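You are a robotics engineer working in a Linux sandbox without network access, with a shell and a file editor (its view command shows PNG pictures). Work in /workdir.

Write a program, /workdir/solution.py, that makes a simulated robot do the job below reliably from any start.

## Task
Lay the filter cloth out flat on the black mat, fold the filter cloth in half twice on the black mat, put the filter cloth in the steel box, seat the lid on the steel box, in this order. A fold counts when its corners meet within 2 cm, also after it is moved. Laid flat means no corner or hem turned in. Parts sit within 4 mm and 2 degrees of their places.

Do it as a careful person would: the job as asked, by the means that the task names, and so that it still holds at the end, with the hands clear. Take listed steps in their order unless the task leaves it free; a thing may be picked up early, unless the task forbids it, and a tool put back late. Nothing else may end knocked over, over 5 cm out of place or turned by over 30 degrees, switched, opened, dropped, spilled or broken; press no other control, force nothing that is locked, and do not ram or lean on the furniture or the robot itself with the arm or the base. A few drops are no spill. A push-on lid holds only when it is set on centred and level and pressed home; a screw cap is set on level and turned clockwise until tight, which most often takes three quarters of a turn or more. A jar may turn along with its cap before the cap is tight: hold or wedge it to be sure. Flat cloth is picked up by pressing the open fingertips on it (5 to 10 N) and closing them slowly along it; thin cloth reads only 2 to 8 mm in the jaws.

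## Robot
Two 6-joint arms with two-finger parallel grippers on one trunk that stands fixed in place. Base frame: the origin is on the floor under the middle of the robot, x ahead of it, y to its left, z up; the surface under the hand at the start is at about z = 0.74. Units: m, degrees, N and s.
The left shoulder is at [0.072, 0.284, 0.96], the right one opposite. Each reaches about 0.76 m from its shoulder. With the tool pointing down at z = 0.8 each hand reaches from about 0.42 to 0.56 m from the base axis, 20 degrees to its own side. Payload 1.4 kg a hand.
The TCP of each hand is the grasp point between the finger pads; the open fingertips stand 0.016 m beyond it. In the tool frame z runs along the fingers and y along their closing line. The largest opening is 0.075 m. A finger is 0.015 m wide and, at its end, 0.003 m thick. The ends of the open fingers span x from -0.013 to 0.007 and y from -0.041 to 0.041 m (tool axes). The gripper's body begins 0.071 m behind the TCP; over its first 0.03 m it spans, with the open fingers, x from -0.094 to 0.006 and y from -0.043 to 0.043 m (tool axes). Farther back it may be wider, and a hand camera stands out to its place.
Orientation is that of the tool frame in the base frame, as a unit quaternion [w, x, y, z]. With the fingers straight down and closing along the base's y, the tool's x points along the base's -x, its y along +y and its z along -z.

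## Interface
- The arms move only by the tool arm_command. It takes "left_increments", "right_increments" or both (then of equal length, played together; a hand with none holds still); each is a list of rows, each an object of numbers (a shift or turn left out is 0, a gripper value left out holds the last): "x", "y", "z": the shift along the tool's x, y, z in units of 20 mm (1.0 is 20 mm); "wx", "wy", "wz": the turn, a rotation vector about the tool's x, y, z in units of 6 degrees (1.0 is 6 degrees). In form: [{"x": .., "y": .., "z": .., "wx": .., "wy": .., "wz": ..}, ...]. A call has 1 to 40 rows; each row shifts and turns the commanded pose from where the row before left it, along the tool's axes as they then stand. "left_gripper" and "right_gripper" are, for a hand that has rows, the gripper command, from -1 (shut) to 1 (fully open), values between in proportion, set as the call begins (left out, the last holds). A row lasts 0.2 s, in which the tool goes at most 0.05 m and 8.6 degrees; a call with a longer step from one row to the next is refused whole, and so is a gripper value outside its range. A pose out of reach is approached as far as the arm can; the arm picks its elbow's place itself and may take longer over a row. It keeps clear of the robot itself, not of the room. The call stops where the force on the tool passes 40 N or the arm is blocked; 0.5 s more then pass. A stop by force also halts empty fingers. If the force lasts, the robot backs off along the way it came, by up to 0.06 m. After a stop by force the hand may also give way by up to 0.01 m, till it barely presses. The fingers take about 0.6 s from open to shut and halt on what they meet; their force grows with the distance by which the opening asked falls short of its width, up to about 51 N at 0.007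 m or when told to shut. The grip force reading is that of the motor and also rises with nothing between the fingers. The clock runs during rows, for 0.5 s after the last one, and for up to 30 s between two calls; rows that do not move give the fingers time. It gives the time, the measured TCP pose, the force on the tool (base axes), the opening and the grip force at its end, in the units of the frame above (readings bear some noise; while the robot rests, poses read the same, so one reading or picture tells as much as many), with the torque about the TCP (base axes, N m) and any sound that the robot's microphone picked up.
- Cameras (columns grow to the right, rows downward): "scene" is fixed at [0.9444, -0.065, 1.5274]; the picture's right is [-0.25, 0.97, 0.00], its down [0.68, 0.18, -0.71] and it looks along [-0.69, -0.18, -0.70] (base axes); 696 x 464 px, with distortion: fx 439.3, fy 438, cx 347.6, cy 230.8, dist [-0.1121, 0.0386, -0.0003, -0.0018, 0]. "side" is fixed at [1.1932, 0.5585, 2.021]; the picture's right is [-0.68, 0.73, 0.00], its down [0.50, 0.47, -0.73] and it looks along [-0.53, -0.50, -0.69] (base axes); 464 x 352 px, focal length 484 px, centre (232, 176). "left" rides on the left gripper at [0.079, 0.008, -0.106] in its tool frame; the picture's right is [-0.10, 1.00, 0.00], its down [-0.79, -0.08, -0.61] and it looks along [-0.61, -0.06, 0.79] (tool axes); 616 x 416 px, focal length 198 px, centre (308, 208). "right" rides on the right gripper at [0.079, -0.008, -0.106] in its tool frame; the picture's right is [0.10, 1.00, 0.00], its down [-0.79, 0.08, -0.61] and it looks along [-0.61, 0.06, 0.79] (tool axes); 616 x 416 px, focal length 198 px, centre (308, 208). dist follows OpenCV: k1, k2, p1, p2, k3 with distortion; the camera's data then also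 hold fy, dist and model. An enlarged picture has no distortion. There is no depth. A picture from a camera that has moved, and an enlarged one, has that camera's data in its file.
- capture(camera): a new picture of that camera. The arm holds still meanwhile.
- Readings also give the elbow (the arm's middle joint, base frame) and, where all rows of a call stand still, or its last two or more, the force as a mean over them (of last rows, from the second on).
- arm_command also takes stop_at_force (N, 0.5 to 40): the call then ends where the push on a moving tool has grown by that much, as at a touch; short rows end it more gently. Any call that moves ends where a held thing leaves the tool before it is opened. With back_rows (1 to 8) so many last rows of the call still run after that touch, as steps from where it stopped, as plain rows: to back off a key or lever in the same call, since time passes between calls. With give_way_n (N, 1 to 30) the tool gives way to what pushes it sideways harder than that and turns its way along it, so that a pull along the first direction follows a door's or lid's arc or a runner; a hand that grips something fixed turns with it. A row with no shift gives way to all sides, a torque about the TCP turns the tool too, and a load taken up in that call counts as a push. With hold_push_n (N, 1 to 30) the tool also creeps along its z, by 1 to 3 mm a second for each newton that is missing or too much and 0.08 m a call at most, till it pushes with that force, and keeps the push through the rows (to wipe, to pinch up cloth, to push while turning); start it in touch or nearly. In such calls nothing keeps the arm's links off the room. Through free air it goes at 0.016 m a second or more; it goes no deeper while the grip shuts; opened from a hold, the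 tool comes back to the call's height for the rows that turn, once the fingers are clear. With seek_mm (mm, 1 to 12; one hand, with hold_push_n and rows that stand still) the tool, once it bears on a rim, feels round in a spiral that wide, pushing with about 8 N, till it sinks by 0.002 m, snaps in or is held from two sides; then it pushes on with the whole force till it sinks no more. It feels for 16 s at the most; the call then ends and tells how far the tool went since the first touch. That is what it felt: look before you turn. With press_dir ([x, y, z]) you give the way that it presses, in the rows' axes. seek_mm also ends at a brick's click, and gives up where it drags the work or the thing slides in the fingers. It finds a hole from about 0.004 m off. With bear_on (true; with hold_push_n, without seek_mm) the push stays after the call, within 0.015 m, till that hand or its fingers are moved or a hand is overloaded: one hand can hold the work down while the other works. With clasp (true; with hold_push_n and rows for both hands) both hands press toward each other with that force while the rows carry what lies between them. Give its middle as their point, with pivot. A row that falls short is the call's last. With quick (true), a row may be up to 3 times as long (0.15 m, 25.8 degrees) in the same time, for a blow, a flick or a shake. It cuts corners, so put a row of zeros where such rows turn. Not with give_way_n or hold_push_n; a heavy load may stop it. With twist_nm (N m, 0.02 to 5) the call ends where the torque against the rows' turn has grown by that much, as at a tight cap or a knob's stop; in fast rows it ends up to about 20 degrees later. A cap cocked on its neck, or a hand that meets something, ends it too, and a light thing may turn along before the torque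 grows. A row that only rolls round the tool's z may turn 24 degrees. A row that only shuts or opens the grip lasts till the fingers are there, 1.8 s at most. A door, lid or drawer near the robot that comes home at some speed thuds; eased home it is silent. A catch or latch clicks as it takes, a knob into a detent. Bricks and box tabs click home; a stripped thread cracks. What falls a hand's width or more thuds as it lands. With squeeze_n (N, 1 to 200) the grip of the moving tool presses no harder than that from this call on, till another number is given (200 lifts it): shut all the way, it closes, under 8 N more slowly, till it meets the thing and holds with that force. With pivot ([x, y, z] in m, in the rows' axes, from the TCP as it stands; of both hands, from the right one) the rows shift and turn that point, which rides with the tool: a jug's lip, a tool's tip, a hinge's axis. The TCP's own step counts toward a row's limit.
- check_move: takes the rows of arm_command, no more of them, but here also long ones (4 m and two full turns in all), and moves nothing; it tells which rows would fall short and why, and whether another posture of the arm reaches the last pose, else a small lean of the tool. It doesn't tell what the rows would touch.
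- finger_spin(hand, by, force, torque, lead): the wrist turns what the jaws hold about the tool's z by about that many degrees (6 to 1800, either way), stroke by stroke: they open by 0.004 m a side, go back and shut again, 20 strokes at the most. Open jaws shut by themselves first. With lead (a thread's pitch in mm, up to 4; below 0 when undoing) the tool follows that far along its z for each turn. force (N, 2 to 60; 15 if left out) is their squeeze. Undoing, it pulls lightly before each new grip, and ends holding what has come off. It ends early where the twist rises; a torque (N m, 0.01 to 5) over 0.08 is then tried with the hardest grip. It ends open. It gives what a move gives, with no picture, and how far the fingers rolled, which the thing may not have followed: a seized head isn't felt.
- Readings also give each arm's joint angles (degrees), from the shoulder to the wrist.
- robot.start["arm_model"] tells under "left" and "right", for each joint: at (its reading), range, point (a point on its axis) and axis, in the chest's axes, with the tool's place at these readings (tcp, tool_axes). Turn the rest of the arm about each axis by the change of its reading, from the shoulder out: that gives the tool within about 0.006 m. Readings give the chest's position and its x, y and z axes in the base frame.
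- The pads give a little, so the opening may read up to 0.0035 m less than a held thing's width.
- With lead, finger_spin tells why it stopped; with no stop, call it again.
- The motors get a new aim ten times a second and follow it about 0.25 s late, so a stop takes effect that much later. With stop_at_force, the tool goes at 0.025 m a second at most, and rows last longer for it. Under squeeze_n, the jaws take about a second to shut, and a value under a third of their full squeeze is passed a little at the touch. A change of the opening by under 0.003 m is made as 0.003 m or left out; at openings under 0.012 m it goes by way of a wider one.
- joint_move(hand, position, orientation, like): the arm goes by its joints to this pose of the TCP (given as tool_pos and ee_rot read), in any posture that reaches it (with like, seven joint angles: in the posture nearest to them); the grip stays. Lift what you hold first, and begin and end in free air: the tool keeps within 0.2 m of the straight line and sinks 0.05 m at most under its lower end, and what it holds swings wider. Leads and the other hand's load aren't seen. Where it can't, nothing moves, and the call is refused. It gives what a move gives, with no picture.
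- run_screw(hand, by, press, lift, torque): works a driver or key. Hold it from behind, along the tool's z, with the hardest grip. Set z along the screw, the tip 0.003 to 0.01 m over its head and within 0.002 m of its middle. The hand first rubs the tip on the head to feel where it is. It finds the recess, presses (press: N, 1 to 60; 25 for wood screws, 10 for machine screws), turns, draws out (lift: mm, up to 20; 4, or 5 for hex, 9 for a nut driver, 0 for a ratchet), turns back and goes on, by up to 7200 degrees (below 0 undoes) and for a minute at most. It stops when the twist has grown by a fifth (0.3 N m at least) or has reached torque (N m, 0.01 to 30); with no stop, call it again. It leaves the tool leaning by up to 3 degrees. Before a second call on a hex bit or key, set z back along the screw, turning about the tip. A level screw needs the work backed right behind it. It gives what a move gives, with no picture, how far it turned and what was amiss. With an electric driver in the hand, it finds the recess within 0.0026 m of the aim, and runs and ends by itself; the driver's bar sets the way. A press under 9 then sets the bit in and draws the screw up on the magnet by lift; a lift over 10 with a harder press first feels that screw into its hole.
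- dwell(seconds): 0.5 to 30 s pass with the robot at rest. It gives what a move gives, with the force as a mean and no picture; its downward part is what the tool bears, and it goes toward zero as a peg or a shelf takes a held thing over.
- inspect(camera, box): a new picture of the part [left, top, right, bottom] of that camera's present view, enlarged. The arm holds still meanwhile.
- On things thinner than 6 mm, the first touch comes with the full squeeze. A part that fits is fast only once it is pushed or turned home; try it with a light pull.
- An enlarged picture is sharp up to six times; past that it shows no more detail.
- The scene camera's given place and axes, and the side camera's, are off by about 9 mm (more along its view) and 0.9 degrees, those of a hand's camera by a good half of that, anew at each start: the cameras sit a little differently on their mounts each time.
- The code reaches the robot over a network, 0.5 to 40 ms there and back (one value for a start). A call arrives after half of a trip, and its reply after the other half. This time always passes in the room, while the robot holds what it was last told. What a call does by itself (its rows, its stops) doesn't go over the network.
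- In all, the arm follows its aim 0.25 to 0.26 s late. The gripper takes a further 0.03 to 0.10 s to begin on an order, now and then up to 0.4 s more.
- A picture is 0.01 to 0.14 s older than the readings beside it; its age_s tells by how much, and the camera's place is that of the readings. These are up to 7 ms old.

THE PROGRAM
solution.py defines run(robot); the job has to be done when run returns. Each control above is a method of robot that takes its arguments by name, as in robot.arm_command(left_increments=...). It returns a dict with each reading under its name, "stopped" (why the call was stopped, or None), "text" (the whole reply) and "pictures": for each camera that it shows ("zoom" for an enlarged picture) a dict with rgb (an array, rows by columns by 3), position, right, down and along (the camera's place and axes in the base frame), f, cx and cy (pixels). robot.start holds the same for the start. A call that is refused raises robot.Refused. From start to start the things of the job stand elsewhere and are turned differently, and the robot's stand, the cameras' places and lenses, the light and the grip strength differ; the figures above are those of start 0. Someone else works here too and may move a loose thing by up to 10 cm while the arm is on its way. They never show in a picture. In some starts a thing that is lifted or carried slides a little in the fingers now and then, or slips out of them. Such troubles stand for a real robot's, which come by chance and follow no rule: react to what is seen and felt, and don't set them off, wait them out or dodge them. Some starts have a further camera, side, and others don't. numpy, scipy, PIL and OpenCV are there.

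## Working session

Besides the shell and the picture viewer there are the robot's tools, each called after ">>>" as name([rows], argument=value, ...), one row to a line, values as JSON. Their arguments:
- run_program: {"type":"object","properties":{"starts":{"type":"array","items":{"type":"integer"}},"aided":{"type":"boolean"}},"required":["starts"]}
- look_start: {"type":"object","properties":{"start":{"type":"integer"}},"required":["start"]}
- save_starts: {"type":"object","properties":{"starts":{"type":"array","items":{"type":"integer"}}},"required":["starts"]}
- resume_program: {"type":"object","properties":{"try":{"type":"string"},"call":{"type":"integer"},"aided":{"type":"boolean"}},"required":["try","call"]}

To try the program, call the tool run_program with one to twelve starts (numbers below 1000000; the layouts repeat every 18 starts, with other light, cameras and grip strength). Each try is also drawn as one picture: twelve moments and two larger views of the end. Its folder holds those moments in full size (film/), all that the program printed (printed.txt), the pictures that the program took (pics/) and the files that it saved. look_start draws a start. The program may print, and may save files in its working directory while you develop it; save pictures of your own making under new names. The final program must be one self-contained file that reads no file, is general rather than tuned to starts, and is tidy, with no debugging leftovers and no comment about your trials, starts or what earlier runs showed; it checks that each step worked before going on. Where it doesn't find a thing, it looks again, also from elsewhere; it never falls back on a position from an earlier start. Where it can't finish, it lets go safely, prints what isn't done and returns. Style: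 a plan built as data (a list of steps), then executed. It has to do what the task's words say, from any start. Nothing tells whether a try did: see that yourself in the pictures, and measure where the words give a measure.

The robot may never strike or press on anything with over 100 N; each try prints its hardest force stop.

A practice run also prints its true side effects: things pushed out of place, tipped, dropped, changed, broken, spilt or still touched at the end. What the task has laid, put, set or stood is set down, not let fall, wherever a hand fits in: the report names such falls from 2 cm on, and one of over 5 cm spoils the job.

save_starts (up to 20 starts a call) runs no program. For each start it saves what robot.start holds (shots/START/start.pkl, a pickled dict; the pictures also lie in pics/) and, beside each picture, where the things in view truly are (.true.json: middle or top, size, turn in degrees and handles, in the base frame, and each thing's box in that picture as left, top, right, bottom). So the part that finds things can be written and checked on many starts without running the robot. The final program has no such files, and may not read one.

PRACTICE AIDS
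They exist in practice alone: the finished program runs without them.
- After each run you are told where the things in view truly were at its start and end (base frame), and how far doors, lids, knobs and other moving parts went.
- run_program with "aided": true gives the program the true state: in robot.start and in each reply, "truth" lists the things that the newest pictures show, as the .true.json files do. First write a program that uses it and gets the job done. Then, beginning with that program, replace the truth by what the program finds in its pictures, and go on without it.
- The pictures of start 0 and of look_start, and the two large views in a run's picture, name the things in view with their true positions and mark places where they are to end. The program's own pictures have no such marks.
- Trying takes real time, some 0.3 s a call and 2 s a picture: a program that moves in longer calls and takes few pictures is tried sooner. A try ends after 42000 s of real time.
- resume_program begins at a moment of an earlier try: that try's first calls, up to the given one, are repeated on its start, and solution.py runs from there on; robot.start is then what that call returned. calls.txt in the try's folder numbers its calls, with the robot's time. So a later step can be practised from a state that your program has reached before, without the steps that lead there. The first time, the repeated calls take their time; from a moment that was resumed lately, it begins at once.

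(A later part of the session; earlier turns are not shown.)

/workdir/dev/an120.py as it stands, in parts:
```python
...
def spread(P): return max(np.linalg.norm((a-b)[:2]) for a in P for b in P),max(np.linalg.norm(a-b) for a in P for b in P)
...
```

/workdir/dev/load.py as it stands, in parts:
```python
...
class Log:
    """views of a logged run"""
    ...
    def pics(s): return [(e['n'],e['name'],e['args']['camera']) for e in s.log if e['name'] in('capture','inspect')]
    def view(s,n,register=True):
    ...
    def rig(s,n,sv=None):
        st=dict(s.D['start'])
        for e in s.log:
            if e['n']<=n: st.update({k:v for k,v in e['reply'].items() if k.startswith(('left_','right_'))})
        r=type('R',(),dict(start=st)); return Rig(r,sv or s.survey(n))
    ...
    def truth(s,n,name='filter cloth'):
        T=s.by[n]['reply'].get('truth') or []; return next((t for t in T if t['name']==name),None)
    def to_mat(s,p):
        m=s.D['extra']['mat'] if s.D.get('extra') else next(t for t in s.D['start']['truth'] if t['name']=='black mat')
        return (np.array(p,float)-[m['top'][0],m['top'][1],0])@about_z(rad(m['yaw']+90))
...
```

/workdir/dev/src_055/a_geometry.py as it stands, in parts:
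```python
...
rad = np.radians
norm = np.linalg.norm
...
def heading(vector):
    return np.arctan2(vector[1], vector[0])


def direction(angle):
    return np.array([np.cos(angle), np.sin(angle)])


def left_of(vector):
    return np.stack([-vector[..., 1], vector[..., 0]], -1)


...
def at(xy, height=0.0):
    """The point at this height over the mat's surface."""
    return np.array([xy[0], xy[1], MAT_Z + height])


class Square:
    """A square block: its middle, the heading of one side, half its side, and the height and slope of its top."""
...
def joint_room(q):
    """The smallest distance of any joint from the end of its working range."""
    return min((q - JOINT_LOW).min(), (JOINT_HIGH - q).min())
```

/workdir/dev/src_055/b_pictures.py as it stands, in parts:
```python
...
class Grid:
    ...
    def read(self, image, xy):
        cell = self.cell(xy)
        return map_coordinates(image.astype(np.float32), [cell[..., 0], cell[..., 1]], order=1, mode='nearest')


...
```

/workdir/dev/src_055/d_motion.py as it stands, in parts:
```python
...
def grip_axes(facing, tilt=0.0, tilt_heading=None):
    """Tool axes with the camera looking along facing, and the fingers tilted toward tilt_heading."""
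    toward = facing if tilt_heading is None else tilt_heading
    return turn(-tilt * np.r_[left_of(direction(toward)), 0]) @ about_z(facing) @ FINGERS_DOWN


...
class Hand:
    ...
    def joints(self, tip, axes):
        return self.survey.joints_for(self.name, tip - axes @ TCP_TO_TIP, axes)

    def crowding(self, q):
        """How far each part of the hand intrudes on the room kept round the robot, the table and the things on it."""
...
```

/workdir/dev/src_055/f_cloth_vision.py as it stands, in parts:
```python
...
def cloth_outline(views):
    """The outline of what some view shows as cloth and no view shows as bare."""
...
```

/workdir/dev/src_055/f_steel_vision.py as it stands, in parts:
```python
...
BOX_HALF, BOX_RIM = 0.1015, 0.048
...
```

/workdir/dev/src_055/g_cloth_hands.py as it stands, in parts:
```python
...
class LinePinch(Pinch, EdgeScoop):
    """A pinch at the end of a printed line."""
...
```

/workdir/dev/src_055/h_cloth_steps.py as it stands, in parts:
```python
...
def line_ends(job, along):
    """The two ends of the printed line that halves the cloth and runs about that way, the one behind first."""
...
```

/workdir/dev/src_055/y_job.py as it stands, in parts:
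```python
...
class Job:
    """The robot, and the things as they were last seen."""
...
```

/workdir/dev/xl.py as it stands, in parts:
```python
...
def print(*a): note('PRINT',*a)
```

```bash
cd /workdir && sed -n 1,100p runs/055_start230/notes.txt | cut -c1-200; cat > dev/an170.py <<'E'
exec(open('/workdir/dev/load.py').read())
def note(*a): pass
L=Log('055_start230'); print([p for p in L.pics() if 485<p[0]<500])
E
python3 dev/an170.py
```

```text
[12 13s] #### find the box and the lid 1
[19 16s] knob [938, 938, 594, 583, 597]
[19 16s] box score 3.651
[26 22s] == area 0.0299 open 0.290 top 0.789 [[-82, 459, 1], [-53, 309, 17], [-72, 262, -1], [-227, 368, -1]] D [54, 154, 171, 185, 188, 197]
[26 22s] lid r 0.555
[26 22s] #### spread the cloth out 1
[31 33s]  miss [6, 1]
[34 36s]  miss [2, 1]
[34 36s] press l [-73. 264.] in 148 face -122 tilt 0 z-3 off 2,1 F9 step 1.3 |
[37 40s]   swept w19 lag 3 z-2.9
[39 41s]    held Scoop l sw0 op34 st1.3 ld0 sl0.85 | w19 z15 pinch 25 tool [[-2, 4, -11]]
[50 61s] == area 0.0312 open 0.360 top 0.777 [[102, -123, 12], [98, 51, 1], [-93, 234, 23], [6, -53, 23]] D [119, 141, 174, 265, 304, 407]
[50 61s] #### spread the cloth out 2
[50 61s] hem cost 6.418
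[56 71s]  miss [-4, -1] [6, 2]
[59 75s]  miss [2, 0]
[59 75s] press l [-109.  227.] in -35 face 55 tilt 0 z-2 off -4,-1 F9 step 1.3 | press r [153. -15.] in 170 face 80 tilt 30 z4 off 2,-0 F8 step 1.3 |
[63 78s]   swept w32 lag 7 z-1.7 w19 lag 3 z4.1
[65 80s]    held Scoop l sw0 op34 st1.3 ld0 sl0.85 | w19 z15 pinch 21 tool [[-15, -1, -10]]
[66 80s]    held Scoop r sw-30 op34 st1.3 ld0 sl0.85 | w17 z15 pinch 25 tool [[-41, 38, 44]]
[70 90s] taut 0.363 flips [np.False_, np.True_] [-10, -65]
[74 102s]    laid l w17 z15 pinch 21 tool [[-15, 0, -9]] r w17 z16 pinch 25 tool [[-11, -75, 72]]
[83 109s] == area 0.0724 open 0.710 top 0.760 [[26, -178, 1], [118, 95, 1], [-149, 235, 3], [-29, -32, 1]] D [156, 194, 288, 293, 301, 449]
[83 109s] #### spread the cloth out 3
[83 109s] hem cost 2.388
[89 118s]  miss [4, -4] [-1, -2]
[92 122s]  miss [1, -2]
[92 122s] press l [137. 101.] in -168 face -78 tilt 30 z2 off 1,-2 F8 step 1.3 | press r [  26. -178.] in 118 face 28 tilt 0 z-1 off -1,-2 F10 step 1.3 |
[96 126s]   swept w19 lag -1 z4.6 w17 lag 3 z-0.4
[98 127s]    held Scoop l sw0 op34 st1.3 ld0 sl0.85 | w19 z9 pinch 29 tool [[7, 3, 2]]
[99 127s]    held Scoop r sw0 op34 st1.3 ld0 sl0.85 | w17 z12 pinch 25 tool [[-4, -1, -10]]
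[102 134s] taut 0.298 flips [np.True_, np.True_] [33, 17]
[105 140s]    laid l w17 z22 pinch 29 tool [[4, 0, -1]] r w17 z16 pinch 25 tool [[-1, -1, -13]]
[114 148s] == area 0.1029 open 0.980 top 0.755 [[-129, -131, 1], [-121, 177, 9], [191, 198, 8], [191, -117, 1]] D [308, 313, 315, 320, 429, 459]
[114 148s] quad sides [317, 310, 315, 317] bulge [7, 7, 4, 2] blunt [6, 0, 1, 3] angle [95, 102, 101, 89]
[114 148s] quad sides [317, 310, 315, 317] bulge [7, 7, 4, 2] blunt [6, 0, 1, 3] angle [95, 102, 101, 89]
[118 148s]    TIP 115 4 [-130, 182] [755, -655] own 1 in 10.2 z 9.0 blunt 6.1 [7, 10, 6, 9]
[122 148s]    TIP 119 4 [187, 193] [-714, -701] own 2 in -6.0 z 8.0 blunt 0.0 [1, 0, 1, 1]
[126 148s]    TIP 123 4 [189, -117] [-705, 709] own 3 in -1.1 z 1.0 blunt 1.2 [6, 13, 1, 8]
[130 148s]    TIP 127 4 [-125, -135] [669, 744] own 0 in 0.4 z 1.0 blunt 2.6 [3, 2, 2, 3]
[130 148s] quad sides [317, 310, 315, 317] bulge [7, 7, 4, 2] blunt [6, 0, 1, 3] angle [95, 102, 101, 89]
[130 148s] #### lay its corners flat 1
[135 160s]  miss [-7, -1]
[135 160s] press l [-130.  184.] in -41 face 49 tilt 0 z-2 off -7,-1 F10 step 1.3 |
[138 164s]   swept w17 lag 9 z-1.4
[140 165s]    held TipScoop l sw0 op34 st1.3 ld0 sl0.85 | w17 z16 pinch 19 tool [[-7, -1, -13]]
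[142 169s]    mended l w17 z20 pinch 19 tool [[-5, 0, -15]]
[151 176s] == area 0.1042 open 0.990 top 0.754 [[-132, -129, 1], [-140, 188, 7], [177, 207, 8], [188, -115, 1]] D [317, 318, 320, 322, 447, 457]
[151 176s] quad sides [321, 313, 317, 324] bulge [4, 6, 5, 2] blunt [9, 0, 0, 1] angle [87, 103, 99, 91]
[155 176s]    TIP 152 4 [-147, 190] [748, -664] own 1 in 6.7 z 7.0 blunt 9.4 [6, 2, 0, 4]
[159 176s]    TIP 156 4 [174, 202] [-663, -749] own 2 in -5.3 z 8.0 blunt 0.0 [1, -1, 1, 2]
[163 176s]    TIP 160 4 [190, -111] [-753, 658] own 3 in -1.6 z 1.0 blunt 0.1 [12, 13, 1, 9]
[167 176s]    TIP 164 4 [-126, -133] [643, 765] own 0 in -0.9 z 1.0 blunt 1.3 [3, 2, 2, 3]
[167 176s] quad sides [321, 313, 317, 324] bulge [4, 6, 5, 2] blunt [9, 0, 0, 1] angle [87, 103, 99, 91]
[167 176s] #### lay its corners flat 2
[173 189s]  miss [1, -5] [4, 8]
[176 192s]  miss [-3, -6]
[176 192s] press l [181. 206.] in -131 face -41 tilt 24 z-0 off 1,-6 F10 step 1.3 | press r [ 189. -115.] in 139 face 49 tilt 26 z2 off -3,-6 F9 step 1.3 |
[180 196s]   swept w19 lag 0 z1.8 w21 lag 5 z4.5
[182 198s]    held Scoop l sw0 op34 st1.3 ld0 sl0.85 | w19 z11 pinch 28 tool [[9, 2, -12]]
[183 198s]    held Scoop r sw0 op34 st1.3 ld0 sl0.85 | w21 z20 pinch 23 tool [[15, -2, -7]]
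[186 204s] taut 0.288 flips [np.True_, np.True_] [-4, -4]
[189 210s]    laid l w17 z24 pinch 28 tool [[8, 0, -15]] r w21 z16 pinch 23 tool [[13, -1, -7]]
[198 218s] == area 0.1048 open 0.990 top 0.754 [[192, -140, 1], [193, 181, 1], [-124, 188, 10], [-115, -121, 10]] D [308, 309, 317, 321, 431, 456]
[198 218s] quad sides [324, 324, 327, 317] bulge [4, 2, 2, 2] blunt [8, 5, 3, 15] angle [93, 90, 90, 90]
[202 218s]    TIP 199 4 [-129, 183] [718, -696] own 2 in 0.1 z 10.0 blunt 8.1 [3, 3, 2, 0]
[206 218s]    TIP 203 4 [196, 183] [-730, -684] own 1 in 3.2 z 1.0 blunt 4.7 [5, 6, 6, 1]
[210 218s]    TIP 207 4 [192, -141] [-703, 711] own 0 in 1.1 z 1.0 blunt 2.9 [2, 2, 1, 2]
[214 218s]    TIP 211 4 [-134, -134] [729, 685] own 3 in 22.9 z 10.0 blunt 14.8 [2, 3, 4, 0]
[214 218s] quad sides [324, 324, 327, 317] bulge [4, 2, 2, 2] blunt [8, 5, 3, 15] angle [93, 90, 90, 90]
[214 218s] #### lay its corners flat 3
[219 229s]  miss [-11, 2]
[222 233s]  miss [2, 1]
[222 233s] press r [-134. -132.] in 43 face 133 tilt 0 z-2 off 2,1 F11 step 1.3 |
[225 236s]   swept w19 lag -4 z-1.7
[227 238s]    held TipScoop r sw0 op34 st1.3 ld0 sl0.85 | w19 z16 pinch 32 tool [[2, 0, -9]]
[229 242s]    mended r w19 z23 pinch 32 tool [[1, 0, -9]]
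[238 249s] == area 0.1049 open 0.990 top 0.754 [[187, -142, 1], [192, 181, 1], [-124, 188, 10], [-124, -122, 9]] D [310, 312, 316, 323, 438, 454]
[238 249s] quad sides [324, 325, 328, 318] bulge [4, 1, 3, 2] blunt [8, 4, 3, 14] angle [94, 91, 89, 88]
[242 249s]    TIP 239 4 [-128, 183] [712, -702] own 2 in -0.0 z 10.0 blunt 8.1 [3, 3, 2, 0]
[246 249s]    TIP 243 4 [195, 182] [-735, -678] own 1 in 2.7 z 1.0 blunt 4.3 [6, 4, 4, 1]
[250 249s]    TIP 247 4 [187, -144] [-680, 733] own 0 in 1.4 z 1.0 blunt 3.1 [2, 2, 1, 2]
[254 249s]    TIP 251 4 [-140, -134] [736, 677] own 3 in 20.1 z 9.0 blunt 14.3 [10, 12, 10, 7]
[254 249s] quad sides [324, 325, 328, 318] bulge [4, 1, 3, 2] blunt [8, 4, 3, 14] angle [94, 91, 89, 88]
[254 249s] #### lay its corners flat 4
[259 261s]  miss [-10, 2]
[262 265s]  miss [2, 0]
[262 265s] press r [-140. -132.] in 43 face 133 tilt 0 z-2 off 2,0 F10 step 1.3 |
[265 268s]   swept w21 lag 4 z-2.3
[267 270s]    held TipScoop r sw0 op34 st1.3 ld0 sl0.85 | w21 z17 pinch 24 tool [[2, 0, -8]]
[269 273s]    mended r w19 z22 pinch 24 tool [[1, 0, -10]]
[273 276s]   snap before_shovel pic272 [[176, -150, 1], [186, 172, 1], [-130, 185, 8], [-135, -127, 8]] D [312, 312, 316, 322, 439, 454] tips [-174, 560, 302] [-128, -121, 90] w [179, 179]
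[283 288s] == area 0.1044 open 0.990 top 0.754 [[164, -158, 1], [176, 160, 1], [-140, 174, 8], [-149, -140, 12]] D [314, 314, 316, 318, 442, 450]
[283 288s] quad sides [324, 321, 327, 322] bulge [6, 2, 4, 3] blunt [7, 5, 3, 14] angle [94, 89, 90, 86]
[287 288s]    TIP 284 4 [-144, 169] [705, -709] own 2 in -0.4 z 8.0 blunt 7.0 [3, 3, 2, 0]
[291 288s]    TIP 288 4 [179, 161] [-757, -653] own 1 in 3.0 z 1.0 blunt 4.6 [4, 8, 4, 1]
[295 288s]    TIP 292 4 [164, -160] [-672, 740] own 0 in 1.4 z 1.0 blunt 3.1 [2, 2, 1, 1]
[299 288s]    TIP 296 4 [-163, -152] [732, 682] own 3 in 18.4 z 12.0 blunt 14.3 [9, 10, 5]
[299 288s] quad sides [324, 321, 327, 322] bulge [6, 2, 4, 3] blunt [7, 5, 3, 14] angle [94, 89, 90, 86]
[299 288s] shape [328, 328] fill 2.065
[(486, 'capture', 'right'), (487, 'inspect', 'scene'), (488, 'inspect', 'side'), (489, 'inspect', 'scene'), (490, 'inspect', 'side'), (491, 'inspect', 'left'), (492, 'inspect', 'right'), (493, 'inspect', 'scene'), (494, 'inspect', 'side'), (495, 'inspect', 'left'), (496, 'inspect', 'right'), (497, 'inspect', 'scene'), (498, 'inspect', 'side'), (499, 'inspect', 'left')]
```

```bash
cd /workdir && cat > dev/an170.py <<'E'
exec(open('/workdir/dev/load.py').read())
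def note(*a): pass
L=Log('055_start230'); views=[L.view(n) for n in (485,486,487,488)]; rig=L.rig(488)
job=Job(rig); job.views=views; job.cloth=cloth_outline(views)
B=L.truth(490,'steel box'); job.box=Square(L.to_mat(B['centre'])[:2],0,BOX_HALF,BOX_RIM)
print(job.site.middle,rig.left.foot,rig.right.foot)
ne,fe=line_ends(job,job.site.ahead); print(ne,fe)
for hand in rig.hands:
    for end,tilt in ((ne,6),(fe,36)):
        O=[LinePinch(hand,end.xy,end.inward,1,0,side,rad(tilt)) for side in(1,-1)]
        for o in O: print(hand.name,tilt,o.possible,round(np.degrees(o.tilt)),round(np.degrees(o.facing)),np.degrees(o.q).round(),'room',np.degrees(joint_room(o.q)).round(),'crowd',hand.crowding(o.q).max())
E
python3 dev/an170.py; sed -n 1,150p src/a_geometry.py
```

```text
[0.036 0.03 ] [-0.366  0.373  0.958] [-0.37  -0.23   0.959]
End(xy=array([-0.151,  0.013]), inward=array([ 0.999, -0.033])) End(xy=array([0.171, 0.002]), inward=array([-0.999,  0.033]))
left 6 False 48 -182 [ -47.   90.   11.  116.  -31. -147.] room -34.0 crowd 0.0
left 6 False 48 -2 [-71.  39. 115.   2.  44.  60.] room 36.0 crowd 0.013264522004644915
left 36 True 42 -2 [-41.  75.  43.  26.  25.  30.] room 17.0 crowd 0.0
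left 36 False 48 -182 [ -31.   90. -120.  252.  -21. -161.] room -168.0 crowd 0.0876537209384058
right 6 False 48 178 [ 34.  62.  73.  86.  29. 156.] room -43.0 crowd 0.01258891086122503
right 6 False 48 -2 [ 62.  27. 143. -16. -39. -52.] room 25.0 crowd 0.01326452200464486
right 36 True 36 -2 [ 27.  58.  74.  15. -14. -22.] room 48.0 crowd 0.0
right 36 False 48 178 [ 19.  91. -85. 219.  18. 167.] room -135.0 crowd 0.0
"""Spread a filter cloth on the mat, fold it twice, box it and seat the lid.

Lengths are in metres and angles in radians. Places are held in the mat frame:
the origin is on the floor under the mat's middle, x points to the wall, y to the left.
"""
import re
from collections import Counter, namedtuple
from contextlib import suppress
from functools import cached_property
from itertools import permutations

import cv2
import numpy as np
from scipy.interpolate import interp1d
from scipy.ndimage import gaussian_filter1d, map_coordinates, minimum_filter1d
from scipy.optimize import least_squares
from scipy.spatial.transform import Rotation

rad = np.radians
norm = np.linalg.norm

MAT_Z = 0.742
MAT_HALF = np.array([0.215, 0.200])
TABLE_SIDES = np.array([0.364, 0.455, 0.245, 0.465])
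SIDE_NORMALS = np.array([[1., 0, 0], [0, 1, 0], [-1, 0, 0], [0, -1, 0]])
UP = np.array([0., 0, 1])


class Failed(Exception):
    """A step cannot be finished."""


class Spoilt(Failed):
    """A step has failed in a way that leaves the folds in doubt."""


# ---------------------------------------------------------------- geometry

def turn(vector):
    return cv2.Rodrigues(np.asarray(vector, float))[0]


def turn_vector(matrix):
    return Rotation.from_matrix(matrix).as_rotvec()


def about_z(angle):
    return turn([0, 0, angle])


def unit(vector):
    vector = np.asarray(vector, float)
    return vector / np.maximum(norm(vector, axis=-1, keepdims=True), 1e-12)


def heading(vector):
    return np.arctan2(vector[1], vector[0])


def direction(angle):
    return np.array([np.cos(angle), np.sin(angle)])


def left_of(vector):
    return np.stack([-vector[..., 1], vector[..., 0]], -1)


def wrap(angle, period=2 * np.pi):
    return (angle + period / 2) % period - period / 2


def at(xy, height=0.0):
    """The point at this height over the mat's surface."""
    return np.array([xy[0], xy[1], MAT_Z + height])


class Square:
    """A square block: its middle, the heading of one side, half its side, and the height and slope of its top."""

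    def __init__(self, middle, yaw, half, height=0.0, slope=(0.0, 0.0)):
        self.middle, self.yaw, self.half, self.height = np.array(middle[:2]), wrap(yaw, np.pi / 2), half, height
        self.slope = np.array(slope)

    def top(self, xy):
        """The points of its top's plane over these places."""
        return np.concatenate([xy, MAT_Z + self.height + (xy - self.middle) @ self.slope[:, None]], -1)

    def local(self, points):
        return (np.asarray(points)[..., :2] - self.middle) @ about_z(self.yaw)[:2, :2]

    def corners(self):
        return self.middle + self.half * np.array([[1, 1], [-1, 1], [-1, -1], [1, -1]]) @ about_z(-self.yaw)[:2, :2]

    def outside(self, points):
        """How far the points lie outside the square, seen from above; negative inside."""
        beyond = np.abs(self.local(points)) - self.half
        return norm(np.maximum(beyond, 0), axis=-1) + np.minimum(beyond.max(-1), 0)

    def gaps(self, balls):
        """How far each ball (x, y, z, radius) is from the walls."""
        return np.hypot(self.outside(balls), np.maximum(balls[:, 2] - MAT_Z - self.height, 0)) - balls[:, 3]


# ---------------------------------------------------------------- arm kinematics

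SHOULDER_OFFSET, UPPER_ARM, FOREARM, FOREARM_BEND, WRIST_LINK = 0.02, 0.264, 0.25224, rad(13.76), 0.074
WRIST_TO_TCP = np.array([0.044, 0, 0.1663])
TCP_TO_TIP = np.array([-0.001, 0, 0.0185])
FINGERS_DOWN = np.diag([-1., 1, -1])
JOINT_LOW = rad([-140, -80, 26, -84, -80, -113])
JOINT_HIGH = rad([140, 112, 168, 84, 80, 113])


def chain(q):
    """Elbow, wrist pitch joint, wrist centre, TCP and tool axes, from the arm's foot."""
    swing = about_z(q[0])
    elbow = np.array([SHOULDER_OFFSET + UPPER_ARM * np.sin(q[1]), 0, UPPER_ARM * np.cos(q[1])])
    slope = q[1] + q[2] - FOREARM_BEND
    joint = elbow + FOREARM * np.array([np.sin(slope), 0, np.cos(slope)])
    pitch = swing @ turn([0, q[1] + q[2] + q[3] - np.pi, 0])
    axes = pitch @ turn([q[4], 0, 0]) @ about_z(q[5]) @ FINGERS_DOWN
    wrist = swing @ joint - WRIST_LINK * pitch[:, 2]
    return swing @ elbow, swing @ joint, wrist, wrist + axes @ WRIST_TO_TCP, axes


def solve_chain(tcp, axes):
    """Joint angles for a TCP pose; the elbow angle goes negative where it is too far."""
    wrist = tcp - axes @ WRIST_TO_TCP
    swing = heading(wrist)
    local = about_z(-swing) @ axes @ FINGERS_DOWN
    pitch = np.arctan2(local[0, 2], local[2, 2])
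    side = -np.arcsin(np.clip(local[1, 2], -1, 1))
    roll = np.arctan2(local[1, 0], local[1, 1])
    out = np.hypot(*wrist[:2]) + WRIST_LINK * np.sin(pitch) - SHOULDER_OFFSET
    high = wrist[2] + WRIST_LINK * np.cos(pitch)
    cosine = (out ** 2 + high ** 2 - UPPER_ARM ** 2 - FOREARM ** 2) / (2 * UPPER_ARM * FOREARM)
    bend = np.arccos(np.clip(cosine, -1, 1))
    lift = np.arctan2(out, high) - np.arctan2(FOREARM * np.sin(bend), UPPER_ARM + FOREARM * np.cos(bend))
    elbow = bend + FOREARM_BEND - max(cosine - 1, 0)
    return np.array([swing, lift, elbow, pitch + np.pi - lift - elbow, side, roll])


def stiction(q):
    """How far each joint trails its aim; the shoulder's friction grows with its load."""
    return rad([0.44, max(0.85 + 0.9 * np.sin(q[1]), 0.6), 1.1, 1.25, 1.05, 0.95])


def joint_room(q):
    """The smallest distance of any joint from the end of its working range."""
    return min((q - JOINT_LOW).min(), (JOINT_HIGH - q).min())
```

```bash
cd /workdir && cat >> dev/an170.py <<'E'
for hand in rig.hands:
  for tilt in(-10,-5,0,6,12,20):
    o=LinePinch(hand,ne.xy,ne.inward,1,0,1,0); 
    q=hand.joints(at(o.middle),grip_axes(rad(-2),rad(tilt))); c=hand.crowding(q); print(hand.name,tilt,np.degrees(q).round(),c.max().round(4),c.argmax())
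E
python3 dev/an170.py | tail -12; grep -h "PRINT" runs/05[2-5]*/notes.txt | sed 's/.*PRINT//' | cut -c1-90 | sort | uniq -c | sort -rn
```

```text
left -10 [-50.  61.  66.  58.  -7.  47.] 0.0 0
left -5 [-51.  56.  73.  52.  -4.  48.] 0.0 0
left 0 [-53.  53.  79.  46.   0.  50.] 0.0 0
left 6 [-55.  49.  85.  40.   5.  52.] 0.0009 7
left 12 [-57.  45.  91.  34.  10.  54.] 0.0133 7
left 20 [-60.  42.  98.  26.  17.  56.] 0.0275 7
right -10 [ 37.  44.  98.  44.   9. -37.] 0.0 0
right -5 [ 38.  41. 104.  39.   6. -39.] 0.0 0
right 0 [ 40.  37. 109.  34.   3. -40.] 0.0 0
right 6 [ 42.  34. 114.  27.  -2. -42.] 0.0009 7
right 12 [ 44.  31. 119.  21.  -6. -44.] 0.0133 7
right 20 [ 48.  27. 126.  13. -13. -47.] 0.0275 7
     10  fold the cloth in half: the line is out of reach
      7  seat the lid on the box: the lid is out of reach
      6  spread the cloth out: row 1 steps farther than a row can; nothing moved
      6  seat the lid on the box: the lid is not in the hand
      4  seat the lid on the box: the lid is no longer where it was
      4  seat the lid on the box: the box is not where it was
      3  lay its corners flat: the tip cannot be taken
      3  fold the cloth in half again: the corners cannot be taken
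      1  spread the cloth out: row 6 steps farther than a row can; nothing moved
      1  spread the cloth out: row 3 steps farther than a row can; nothing moved
      1  spread the cloth out: a corner was lost on the way
      1  put the cloth in the box: the cloth was lost on the way
      1  make room for the cloth: the lid is not in the hand
```

```bash
cd /workdir && grep -h -B4 "steps farther" runs/05[2-5]*/notes.txt | cut -c1-200; grep -h -o "tilt [0-9]* z" runs/05[2-5]*/notes.txt | sort | uniq -c | sort -k3 -n | tail -12
```

```text
[76 97s] #### spread the cloth out 3
[76 97s] hem cost 2.458
[82 110s]  miss [3, -4] [3, 2]
[82 110s] press l [69. 99.] in -139 face -49 tilt 30 z2 off 3,-4 F8 step 1.3 | press r [ -34. -202.] in 124 face 34 tilt 48 z2 off 3,2 F4 step 1.3 |
[85 114s] PRINT spread the cloth out: row 6 steps farther than a row can; nothing moved
--
[78 94s] #### spread the cloth out 3
[78 94s] hem cost 4.412
[84 107s]  miss [3, -1] [2, -5]
[84 107s] press l [54. 24.] in 173 face -97 tilt 26 z2 off 3,-1 F8 step 1.3 | press r [ -86. -197.] in 127 face 37 tilt 48 z2 off 2,-5 F4 step 1.3 |
[86 107s] PRINT spread the cloth out: row 1 steps farther than a row can; nothing moved
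--
[93 111s] #### spread the cloth out 4
[93 111s] hem cost 5.304
[99 124s]  miss [3, -3] [2, -3]
[99 124s] press l [50. 27.] in -174 face -84 tilt 18 z1 off 3,-3 F9 step 1.3 | press r [ -86. -199.] in 126 face 36 tilt 48 z2 off 2,-3 F3 step 1.3 |
[101 124s] PRINT spread the cloth out: row 1 steps farther than a row can; nothing moved
--
[108 128s] #### spread the cloth out 5
[108 128s] hem cost 5.316
[114 141s]  miss [1, -2] [4, -1]
[114 141s] press l [52. 27.] in -175 face -85 tilt 18 z1 off 1,-2 F10 step 1.3 | press r [ -87. -199.] in 126 face 36 tilt 48 z3 off 4,-1 F6 step 1.3 |
[116 141s] PRINT spread the cloth out: row 1 steps farther than a row can; nothing moved
--
[123 146s] #### spread the cloth out 6
[123 146s] hem cost 5.212
[129 158s]  miss [3, -4] [3, -2]
[129 158s] press l [51. 27.] in -175 face -85 tilt 18 z1 off 3,-4 F9 step 1.3 | press r [ -87. -200.] in 125 face 35 tilt 48 z2 off 3,-2 F4 step 1.3 |
[131 158s] PRINT spread the cloth out: row 1 steps farther than a row can; nothing moved
--
[138 163s] #### spread the cloth out 7
[138 163s] hem cost 5.374
[144 176s]  miss [0, 0] [4, -2]
[144 176s] press l [52. 26.] in -174 face -84 tilt 18 z0 off -0,0 F6 step 1.3 | press r [ -87. -199.] in 126 face 36 tilt 48 z2 off 4,-2 F4 step 1.3 |
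[146 176s] PRINT spread the cloth out: row 1 steps farther than a row can; nothing moved
--
[153 180s] hem cost 5.272
[159 193s]  miss [4, 0] [4, -1]
[162 199s]  miss [-2, -3]
[162 199s] press l [52. 27.] in -175 face -85 tilt 18 z0 off 4,-0 F10 step 1.3 | press r [ -87. -199.] in 126 face 36 tilt 48 z2 off -2,-3 F4 step 1.3 |
[165 201s] PRINT spread the cloth out: row 1 steps farther than a row can; nothing moved
--
[105 126s] #### spread the cloth out 3
[105 126s] hem cost 5.068
[111 142s]  miss [3, -6] [0, -2]
[111 142s] press l [58. 31.] in -153 face -63 tilt 28 z1 off 3,-6 F8 step 1.3 | press r [-152. -214.] in 145 face 55 tilt 48 z23 off -0,-2 F8 step 1.3 |
[114 144s] PRINT spread the cloth out: row 3 steps farther than a row can; nothing moved
     15 tilt 22 z
     20 tilt 24 z
     19 tilt 26 z
     25 tilt 28 z
     24 tilt 30 z
     25 tilt 32 z
     22 tilt 34 z
     47 tilt 36 z
     28 tilt 38 z
      9 tilt 40 z
      9 tilt 42 z
     14 tilt 48 z
```

```bash
cd /workdir && python3 dev/an162.py; python3 dev/an120.py 055 -v -b | cut -c1-260; cat dev/an120.py | head -60
```

```text
053 202 -1 xy 7>27 a -3>-173 d 105>104 F2 [[4, 5], [5, 2], [6, 4]] chg [[12, -2], [13, -5], [21, -1]] z [6, 19, 15, 17] mid-box [-5, 15] from [-135, 78] boxmoved [0, 0]
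053 203 -1 xy 15>12 a -1>-174 d 98>102 F2 [[-7, 11], [-12, 8], [-10, 11]] chg [[13, -11], [17, -19], [20, -12]] z [12, 13, 19, 18] mid-box [-11, 16] from [-124, 26] boxmoved [0, 0]
053 205 -1 xy 14>12 a -2>-174 d 106>105 F2 [[1, 4], [-8, 2], [3, -6]] chg [[-1, -5], [7, -4], [8, 5]] z [6, 20, 22, 20] mid-box [-11, 16] from [-64, 21] boxmoved [0, 0]
053 206 -1 xy 14>14 a -2>-175 d 107>102 F2 [[1, -3], [-3, 10], [4, 2]] chg [[-4, 3], [2, -10], [7, -3]] z [22, 24, 28, 27] mid-box [-9, 21] from [-116, 12] boxmoved [0, 0]
053 207 -1 xy 14>24 a 1>-174 d 97>95 F2 [[-6, 13], [-5, 6], [-4, 13]] chg [[15, -17], [25, -18], [28, -18]] z [24, 29, 26, 30] mid-box [-16, 19] from [-138, 12] boxmoved [0, 0]
053 208 -1 xy 11>13 a -0>-149 d 103>92 F2 [[3, 5], [-5, 6], [-6, 9]] chg [[0, -4], [1, -6], [-3, -5]] z [1, 7, 1, 10] mid-box [154, 202] from [-75, 17] boxmoved [0, 0]
053 210 -1 xy 21>23 a -1>-175 d 104>107 F2 [[4, 12], [10, 18], [15, 9]] chg [[1, -12], [5, -18], [8, -9]] z [3, 7, 12, 17] mid-box [-1, 17] from [-111, 28] boxmoved [0, 0]
054 211 -1 xy 12>93 a -3>179 d 101>66 F2 [[6, 5], [0, -4], [1, -6]] chg [[3, 0], [68, -29], [90, -16]] z [17, 10, 30, 8] mid-box [10, -10] from [-121, 26] boxmoved [0, 0]
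054 215 -1 xy 29>27 a -4>-175 d 106>108 F2 [[3, 1], [-25, -8], [-18, -10]] chg [[2, -1], [5, -4], [11, -1]] z [3, 5, 3, 7] mid-box [-19, 3] from [-116, 24] boxmoved [0, 0]
055 223 -1 xy 10>15 a -2>-176 d 104>106 F2 [[7, 2], [-3, 4], [7, 6]] chg [[-4, -4], [3, -9], [7, -4]] z [3, 5, 7, 11] mid-box [-18, 1] from [-65, 19] boxmoved [0, 0]
055 224 -1 xy 20>31 a -3>177 d 99>98 F2 [[1, 5], [-11, -12], [-3, 0]] chg [[-2, -1], [15, -15], [16, -10]] z [9, 9, 16, 12] mid-box [-28, 3] from [-119, 28] boxmoved [-3, -1]
055 225 -1 xy 7>26 a -1>-180 d 103>104 F2 [[-2, 7], [1, 7], [-1, 7]] chg [[4, -3], [15, -7], [25, 2]] z [3, 5, 16, 11] mid-box [-18, -3] from [-144, 16] boxmoved [-2, 0]
055 226 -1 xy 11>55 a -1>-165 d 105>56 F2 [[2, 3], [-8, 8], [1, 4]] chg [[7, -4], [59, -11], [54, -1]] z [49, 50, 41, 36] mid-box [36, 7] from [-83, 14] boxmoved [-53, -17]
055 228 -1 xy 18>20 a -4>178 d 98>104 F2 [[-10, 15], [-5, 6], [-4, 3]] chg [[8, -15], [18, -19], [15, -9]] z [3, 4, 14, 20] mid-box [-18, -2] from [-110, 25] boxmoved [0, 0]
055 233 -1 xy 12>19 a 0>174 d 101>104 F2 [[5, 4], [12, 1], [9, 1]] chg [[-3, -10], [-3, -18], [3, -12]] z [3, 17, 17, 14] mid-box [-11, -10] from [-107, 17] boxmoved [-1, 0]
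055 235 -1 xy 13>21 a -5>-179 d 97>99 F2 [[6, 7], [11, -5], [7, -1]] chg [[-5, -4], [7, -7], [6, 8]] z [3, 8, 8, 17] mid-box [-11, -2] from [-64, 74] boxmoved [-2, 0]
053 199 +1 xy 10>21 a 0>-91 d 101>95 F2 [[5, 2], [10, -2], [7, -5]] chg [[-2, -7], [1, -13], [8, -10]] z [14, 26, 29, 33] mid-box [22, -1] from [-55, 69] boxmoved [0, 0]
053 200 +1 xy 17>17 a 1>-81 d 97>90 F2 [[-11, 13], [-13, 5], [-11, 6]] chg [[10, -15], [23, -16], [24, -17]] z [25, 28, 36, 36] mid-box [-2, 19] from [-140, 62] boxmoved [0, 0]
053 201 +1 xy 9>11 a 2>-86 d 102>103 F2 [[2, -2], [0, -6], [-4, -8]] chg [[-2, -2], [8, -2], [4, 6]] z [4, 8, 13, 15] mid-box [7, 16] from [-138, 60] boxmoved [0, 0]
053 209 +1 xy 17>15 a 5>-85 d 103>103 F2 [[6, 4], [-8, -4], [-2, 7]] chg [[-4, -4], [12, -7], [1, -5]] z [3, 5, 21, 15] mid-box [19, 13] from [-48, 7] boxmoved [0, 0]
054 212 +1 xy 14>17 a 3>-90 d 100>103 F2 [[2, 8], [2, -6], [-1, -1]] chg [[-7, -8], [-16, -4], [-9, -11]] z [4, 5, 17, 12] mid-box [6, -18] from [-57, 61] boxmoved [0, 0]
054 213 +1 xy 11>12 a 1>-94 d 106>109 F2 [[-1, 4], [-11, 3], [0, 0]] chg [[-1, -4], [6, -8], [7, -3]] z [3, 4, 5, 14] mid-box [12, -15] from [-102, 64] boxmoved [0, 0]
054 217 +1 xy 11>16 a 0>-95 d 103>99 F2 [[1, 3], [11, 2], [5, 1]] chg [[-17, -5], [-22, -13], [-13, -7]] z [23, 14, 23, 24] mid-box [17, -15] from [-55, 69] boxmoved [0, 0]
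054 218 +1 xy 9>9 a 1>-94 d 107>108 F2 [[5, 4], [-1, 9], [3, 2]] chg [[-7, -7], [-7, -15], [-4, -11]] z [12, 11, 8, 16] mid-box [13, -17] from [-140, 59] boxmoved [0, 0]
054 219 +1 xy 22>27 a 4>-92 d 102>106 F2 [[-2, 4], [-6, -12], [-14, -14]] chg [[-2, -7], [-5, -10], [3, -10]] z [3, 10, 15, 14] mid-box [6, -17] from [-141, 55] boxmoved [0, 0]
054 220 +1 xy 5>18 a 2>-95 d 102>102 F2 [[0, -5], [2, -3], [3, -3]] chg [[-9, -6], [-5, -14], [-3, -9]] z [16, 10, 17, 19] mid-box [11, -16] from [-138, 69] boxmoved [0, 0]
054 221 +1 xy 18>15 a 2>-94 d 105>107 F2 [[2, 4], [-9, -10], [-5, -8]] chg [[-5, -5], [2, -4], [2, -1]] z [3, 11, 17, 17] mid-box [12, -12] from [-120, 9] boxmoved [0, 0]
055 227 +1 xy 13>14 a 2>-86 d 100>105 F2 [[5, 0], [13, -2], [11, 4]] chg [[-5, -3], [-6, -7], [2, -1]] z [3, 10, 18, 14] mid-box [12, -5] from [-51, 10] boxmoved [0, 0]
055 231 +1 xy 11>9 a 2>-81 d 104>105 F2 [[6, -1], [9, 0], [11, 2]] chg [[-8, -3], [-2, -5], [-4, -3]] z [5, 6, 16, 20] mid-box [-5, 3] from [-94, 68] boxmoved [0, 0]
055 232 +1 xy 26>33 a 1>-87 d 103>104 F2 [[7, 3], [13, -2], [19, 18]] chg [[-1, -5], [4, -10], [10, -1]] z [6, 6, 15, 6] mid-box [2, -4] from [-135, 63] boxmoved [0, 0]
055_start223 hem-1 W F1 [3 0] [-8 -11] F2 x[-3 4 -6 4] y[-3 -1 1 3] z[1 2 5 9] 10/12 BOX x[-4 -1 -4 10] y[2 0 -4 2] z[3 5 7 11] 15/16
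055_start224 hem-1 W F1 [-3 3] [1 0] F2 x[3 4 -7 0] y[2 7 -10 2] z[5 4 19 18] 20/25 BOX x[-5 -6 1 9] y[8 12 -18 -1] z[9 9 16 12] 31/32
055_start225 hem-1 W F1 [-2 5] [-2 0] F2 x[0 -2 2 0] y[-5 2 2 2] z[1 2 14 9] 7/15 BOX x[-10 -8 6 14] y[-3 1 -3 6] z[3 5 16 11] 26/27
055_start226 hem-1 W F1 [-1 1] [-19 -7] F2 x[1 3 -7 2] y[-4 -1 4 0] z[1 2 1 8] 11/12 BOX x[-28 -19 21 26] y[8 4 -8 -4] z[49 50 41 36] 55/57
055_start227 hem+1 W F1 [2 -5] [0 -6] F2 x[-7 -2 6 4] y[-1 -1 -2 3] z[1 9 16 13] 13/20 BOX x[-5 -5 3 8] y[2 -1 -6 5] z[3 10 18 14] 14/19
055_start228 hem-1 W F1 [-13 11] [-2 0] F2 x[5 -6 0 1] y[-6 8 0 -3] z[1 1 12 20] 18/23 BOX x[-6 -8 8 5] y[4 4 -8 -1] z[3 4 14 20] 20/22
055_start229 hem-1 W F1 [3 -6] [-3 -5] F2 x[-7 -1 7 2] y[-4 -7 7 3] z[1 9 13 10] 18/21
055_start231 hem+1 W F1 [1 2] [-1 -1] F2 x[-6 0 2 4] y[0 -1 0 2] z[3 3 15 6] 11/15 BOX x[-4 -4 4 4] y[2 -2 -2 2] z[5 6 16 20] 9/17
055_start232 hem+1 W F1 [4 0] [1 -15] F2 x[-10 -3 3 9] y[-5 -2 -7 13] z[2 3 13 11] 26/28 BOX x[-13 -7 5 15] y[-1 -3 -12 17] z[6 6 15 6] 33/33
055_start233 hem-1 W F1 [7 -5] [2 -2] F2 x[-6 -2 6 2] y[-2 2 0 0] z[1 10 16 11] 12/19 BOX x[-7 -4 4 6] y[8 2 -8 -2] z[3 17 17 14] 19/24
055_start235 hem-1 W F1 [3 1] [2 -1] F2 x[-6 -1 5 1] y[-1 6 -5 -1] z[1 7 8 15] 13/16 BOX x[-8 -7 9 5] y[1 3 -11 8] z[3 8 8 17] 21/21
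11 F2 mean x [-3.3 -0.5  1.   2.7] y [-2.5  1.2 -0.9  2.2] z [ 1.6  4.7 12.  11.8]
   sd x [4.7 3.  5.  2.6] y [2.3 4.2 4.7 3.9] z [1.2 3.2 5.1 4.1]
   flap mean [3.7 1.3 8.7] sd [6.  5.2 3.3]
   NT-NB mean [2.8 3.7 3.1] sd [5.1 4.4 3.6]
   FT-FB mean [-1.7 -3.1  0.2] sd [5.2 6.9 5.5]
   xy [12.5 17.8 20.2] 0.82 D [19.2 23.  25.2] 0.64
   unbiased xy [13.7 17.8 22.6] 0.82 D [17.1 22.9 24.3] 0.73
   ideal flap xy [ 8.6 13.9 17.8] 0.91 D [15.  17.7 21. ] 0.82
9 tow change x [-3.5 -4.8  2.8  5.5] y [ 4.7 -0.7 -5.7  1.7] sd [4.9 2.4 3.6 3.9] [3.  2.4 1.9 3.2]
# compact: per fold F1 pair errors, F2 and BOX positions (ahead, toward hem side) relative to NB..; stats
import sys,re,glob,numpy as np
np.set_printoptions(linewidth=220,precision=1,suppress=True)
def spread(P): return max(np.linalg.norm((a-b)[:2]) for a in P for b in P),max(np.linalg.norm(a-b) for a in P for b in P)
def folds(prefixes):
    R=[]
    for run in sorted(r.split('/')[-1] for p in prefixes for r in glob.glob(f'/workdir/runs/{p}*')):
        tag='';order=None;F=None;rec=None
        try: L=open(f'/workdir/runs/{run}/notes.txt')
        except OSError: continue
        for l in L:
            if '####' in l: tag=l.split('#### ')[1].strip(); continue
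            m=re.search(r' limp .* hem (-?1)',l)
            if m and F is not None:
                side=int(m[1]); near=F[:,0]<F[:,0].mean(); bottom=(F[:,1]-F[:,1].mean())*side<0
                try: order=[int(np.flatnonzero((near==a)&(bottom==b))[0]) for a,b in((1,1),(1,0),(0,0),(0,1))]
                except IndexError: order=None; continue
                rec=dict(run=run,hem=side,flat=F[order],par='SW'[order[0]%2]); R.append(rec)
            m=re.search(r'== area.*?(\[\[.*?\]\])',l)
            if not m: continue
            F=np.array(eval(m[1]),float)
            if order is None: continue
            key='F2' if tag.startswith('fold the cloth in half again') else 'F1' if tag.startswith('fold') else 'BOX' if tag.startswith('put') else None
            if key: rec[key]=F[order]; rec[key+'n']=l.split(']')[0][1:]
    return R
if __name__=='__main__':
    verbose='-v' in sys.argv; R=folds([a for a in sys.argv[1:] if a[0]!='-']); T=[];B=[]
    for r in R:
        s=np.array([1,r['hem'],1])
        line=f"{r['run']:13} hem{r['hem']:+d} {r['par']}"
        if 'F1' in r: C=r['F1']*s; line+=f" F1 {(C[1]-C[0])[:2].astype(int)} {(C[2]-C[3])[:2].astype(int)}"
        if 'F2' in r and spread(r['F2'])[0]<60:
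            P=r['F2']*s; Q=P-P.mean(0); T.append(np.c_[Q[:,:2],P[:,2]]); line+=f" F2 x{Q[:,0].round().astype(int)} y{Q[:,1].round().astype(int)} z{P[:,2].astype(int)} %.0f/%.0f"%spread(P)
            if 'BOX' in r:
                a=np.radians(-90 if r['hem']>0 else 180); M=np.array([[np.cos(a),-np.sin(a),0],[np.sin(a),np.cos(a),0],[0,0,1]])
                P=(r['BOX']@M)*s; Q2=P-P.mean(0); line+=f" BOX x{Q2[:,0].round().astype(int)} y{Q2[:,1].round().astype(int)} z{P[:,2].astype(int)} %.0f/%.0f"%spread(P)
                if spread(P)[0]<45: B.append(Q2-Q)
        if verbose: print(re.sub(r'\[ +','[',re.sub(' +',' ',line)))
    T=np.array(T); print(len(T),'F2 mean x',T[:,:,0].mean(0),'y',T[:,:,1].mean(0),'z',T[:,:,2].mean(0)); print('   sd x',T[:,:,0].std(0),'y',T[:,:,1].std(0),'z',T[:,:,2].std(0))
    for nm,d in(('flap',T[:,2:].mean(1)-T[:,:2].mean(1)),('NT-NB',T[:,1]-T[:,0]),('FT-FB',T[:,2]-T[:,3])): print('  ',nm,'mean',d.mean(0),'sd',d.std(0))
    S=np.array([spread(P) for P in T]); print('   xy',np.percentile(S[:,0],[50,80,90]),(S[:,0]<=20).mean().round(2),'D',np.percentile(S[:,1],[50,80,90]),(S[:,1]<=20).mean().round(2))
    U=T.copy(); U[:,2:,:2]-=(T[:,2:].mean(1)-T[:,:2].mean(1)).mean(0)[:2]; S=np.array([spread(P) for P in U]); print('   unbiased xy',np.percentile(S[:,0],[50,80,90]),(S[:,0]<=20).mean().round(2),'D',np.percentile(S[:,1],[50,80,90]),(S[:,1]<=20).mean().round(2))
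    U=T.copy(); U[:,2:,:2]-=(T[:,2:].mean(1)-T[:,:2].mean(1))[:,None,:2]; S=np.array([spread(P) for P in U]); print('   ideal flap xy',np.percentile(S[:,0],[50,80,90]),(S[:,0]<=20).mean().round(2),'D',np.percentile(S[:,1],[50,80,90]),(S[:,1]<=20).mean().round(2))
    if B and '-b' in sys.argv: B=np.array(B); print(len(B),'tow change x',B[:,:,0].mean(0),'y',B[:,:,1].mean(0),'sd',B[:,:,0].std(0),B[:,:,1].std(0))
```

```bash
cd /workdir && cat > dev/an171.py <<'E'
exec(open('/workdir/dev/load.py').read())
sys.path.insert(0,'/workdir/dev'); from an120 import folds,spread
R=pickle.load(open('/workdir/dev/tow.pkl','rb'))
rows={1:[],-1:[]}
for r in R:
    P={}
    for key in('F2','BOX'):
        C=r[key]; d=C[:,:2].mean(0)-r[key+'mid'][:2]; a=heading(-d)+r['hem']*np.pi/4
        F=np.array([direction(a),r['hem']*left_of(direction(a))]).T; P[key]=(C[:,:2]-C[0,:2])@F
    if spread(r['BOX'])[0]<45 and '208' not in r['run']: rows[r['hem']].append((P['F2'],P['BOX']))
S=lambda P:norm(P[:,None]-P[None],axis=-1).max()
for hem in(1,-1):
    A=np.array([a for a,b in rows[hem]]); B=np.array([b for a,b in rows[hem]])
    flap=A[:,2:].mean(1)-A[:,:2].mean(1); print(hem,len(A),'flap',flap.mean(0),flap.std(0),'chg',((B-A)[:,2:].mean(1)-(B-A)[:,:2].mean(1)).mean(0))
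    for i in(0,1): print('  corr',np.polyfit(flap[:,i],((B-A)[:,2:].mean(1)-(B-A)[:,:2].mean(1))[:,i],1))
    # keep the regression of change on flap offset
    slope=[np.polyfit(flap[:,i],((B-A)[:,2:].mean(1)-(B-A)[:,:2].mean(1))[:,i],1)[0] for i in(0,1)]
    rng=np.random.default_rng(0)
    for mode,k in(('additive',np.zeros(2)),('regress',np.array(slope))):
      print(' ',mode)
      for ty in(0,3,6):
        line=''
        for tx in(-10,-7,-4,-1,2,5):
            ok=[];okb=[]
            for a,b,f in zip(A,B,flap):
                for e in rng.normal(0,1,(200,2))*[4,4]:
                    d=np.array([tx,ty])+e-f; a2=a.copy(); a2[2:]+=d; b2=b.copy(); b2[2:]+=d*(1+k)
                    ok.append(S(a2)<=20 and S(b2)<=20); okb.append(S(b2)<=20)
            line+=f'  {tx:+d}:{np.mean(ok):.2f}/{np.mean(okb):.2f}'
        print('    y',ty,line)
E
python3 dev/an171.py
```

```text
1 14 flap [ 0.2 -2.4] [7.1 5.5] chg [ 3.  -4.6]
  corr [-0.3  3.1]
  corr [-0.1 -5. ]
  additive
    y 0   -10:0.60/0.68  -7:0.71/0.74  -4:0.75/0.76  -1:0.77/0.77  +2:0.75/0.75  +5:0.68/0.68
    y 3   -10:0.61/0.71  -7:0.73/0.77  -4:0.79/0.80  -1:0.81/0.81  +2:0.78/0.78  +5:0.73/0.74
    y 6   -10:0.58/0.72  -7:0.71/0.78  -4:0.78/0.81  -1:0.80/0.82  +2:0.79/0.80  +5:0.71/0.74
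  regress
    y 0   -10:0.64/0.75  -7:0.75/0.78  -4:0.81/0.82  -1:0.81/0.82  +2:0.80/0.80  +5:0.77/0.78
    y 3   -10:0.66/0.78  -7:0.77/0.81  -4:0.83/0.85  -1:0.86/0.86  +2:0.84/0.85  +5:0.82/0.83
    y 6   -10:0.65/0.80  -7:0.77/0.84  -4:0.84/0.87  -1:0.86/0.88  +2:0.84/0.87  +5:0.81/0.85
-1 13 flap [-1.  -0.1] [8.1 5.4] chg [10.3 -5.1]
  corr [-0.1 10.2]
  corr [-0.3 -5.1]
  additive
    y 0   -10:0.69/0.82  -7:0.75/0.80  -4:0.71/0.72  -1:0.61/0.61  +2:0.47/0.47  +5:0.30/0.31
    y 3   -10:0.68/0.87  -7:0.75/0.83  -4:0.73/0.76  -1:0.62/0.64  +2:0.48/0.49  +5:0.32/0.33
    y 6   -10:0.60/0.88  -7:0.66/0.82  -4:0.65/0.74  -1:0.57/0.62  +2:0.44/0.47  +5:0.31/0.32
  regress
    y 0   -10:0.70/0.85  -7:0.76/0.81  -4:0.74/0.75  -1:0.65/0.65  +2:0.53/0.53  +5:0.38/0.38
    y 3   -10:0.70/0.89  -7:0.74/0.82  -4:0.72/0.75  -1:0.67/0.68  +2:0.53/0.55  +5:0.40/0.40
    y 6   -10:0.57/0.88  -7:0.65/0.83  -4:0.67/0.76  -1:0.62/0.67  +2:0.53/0.56  +5:0.39/0.41
```

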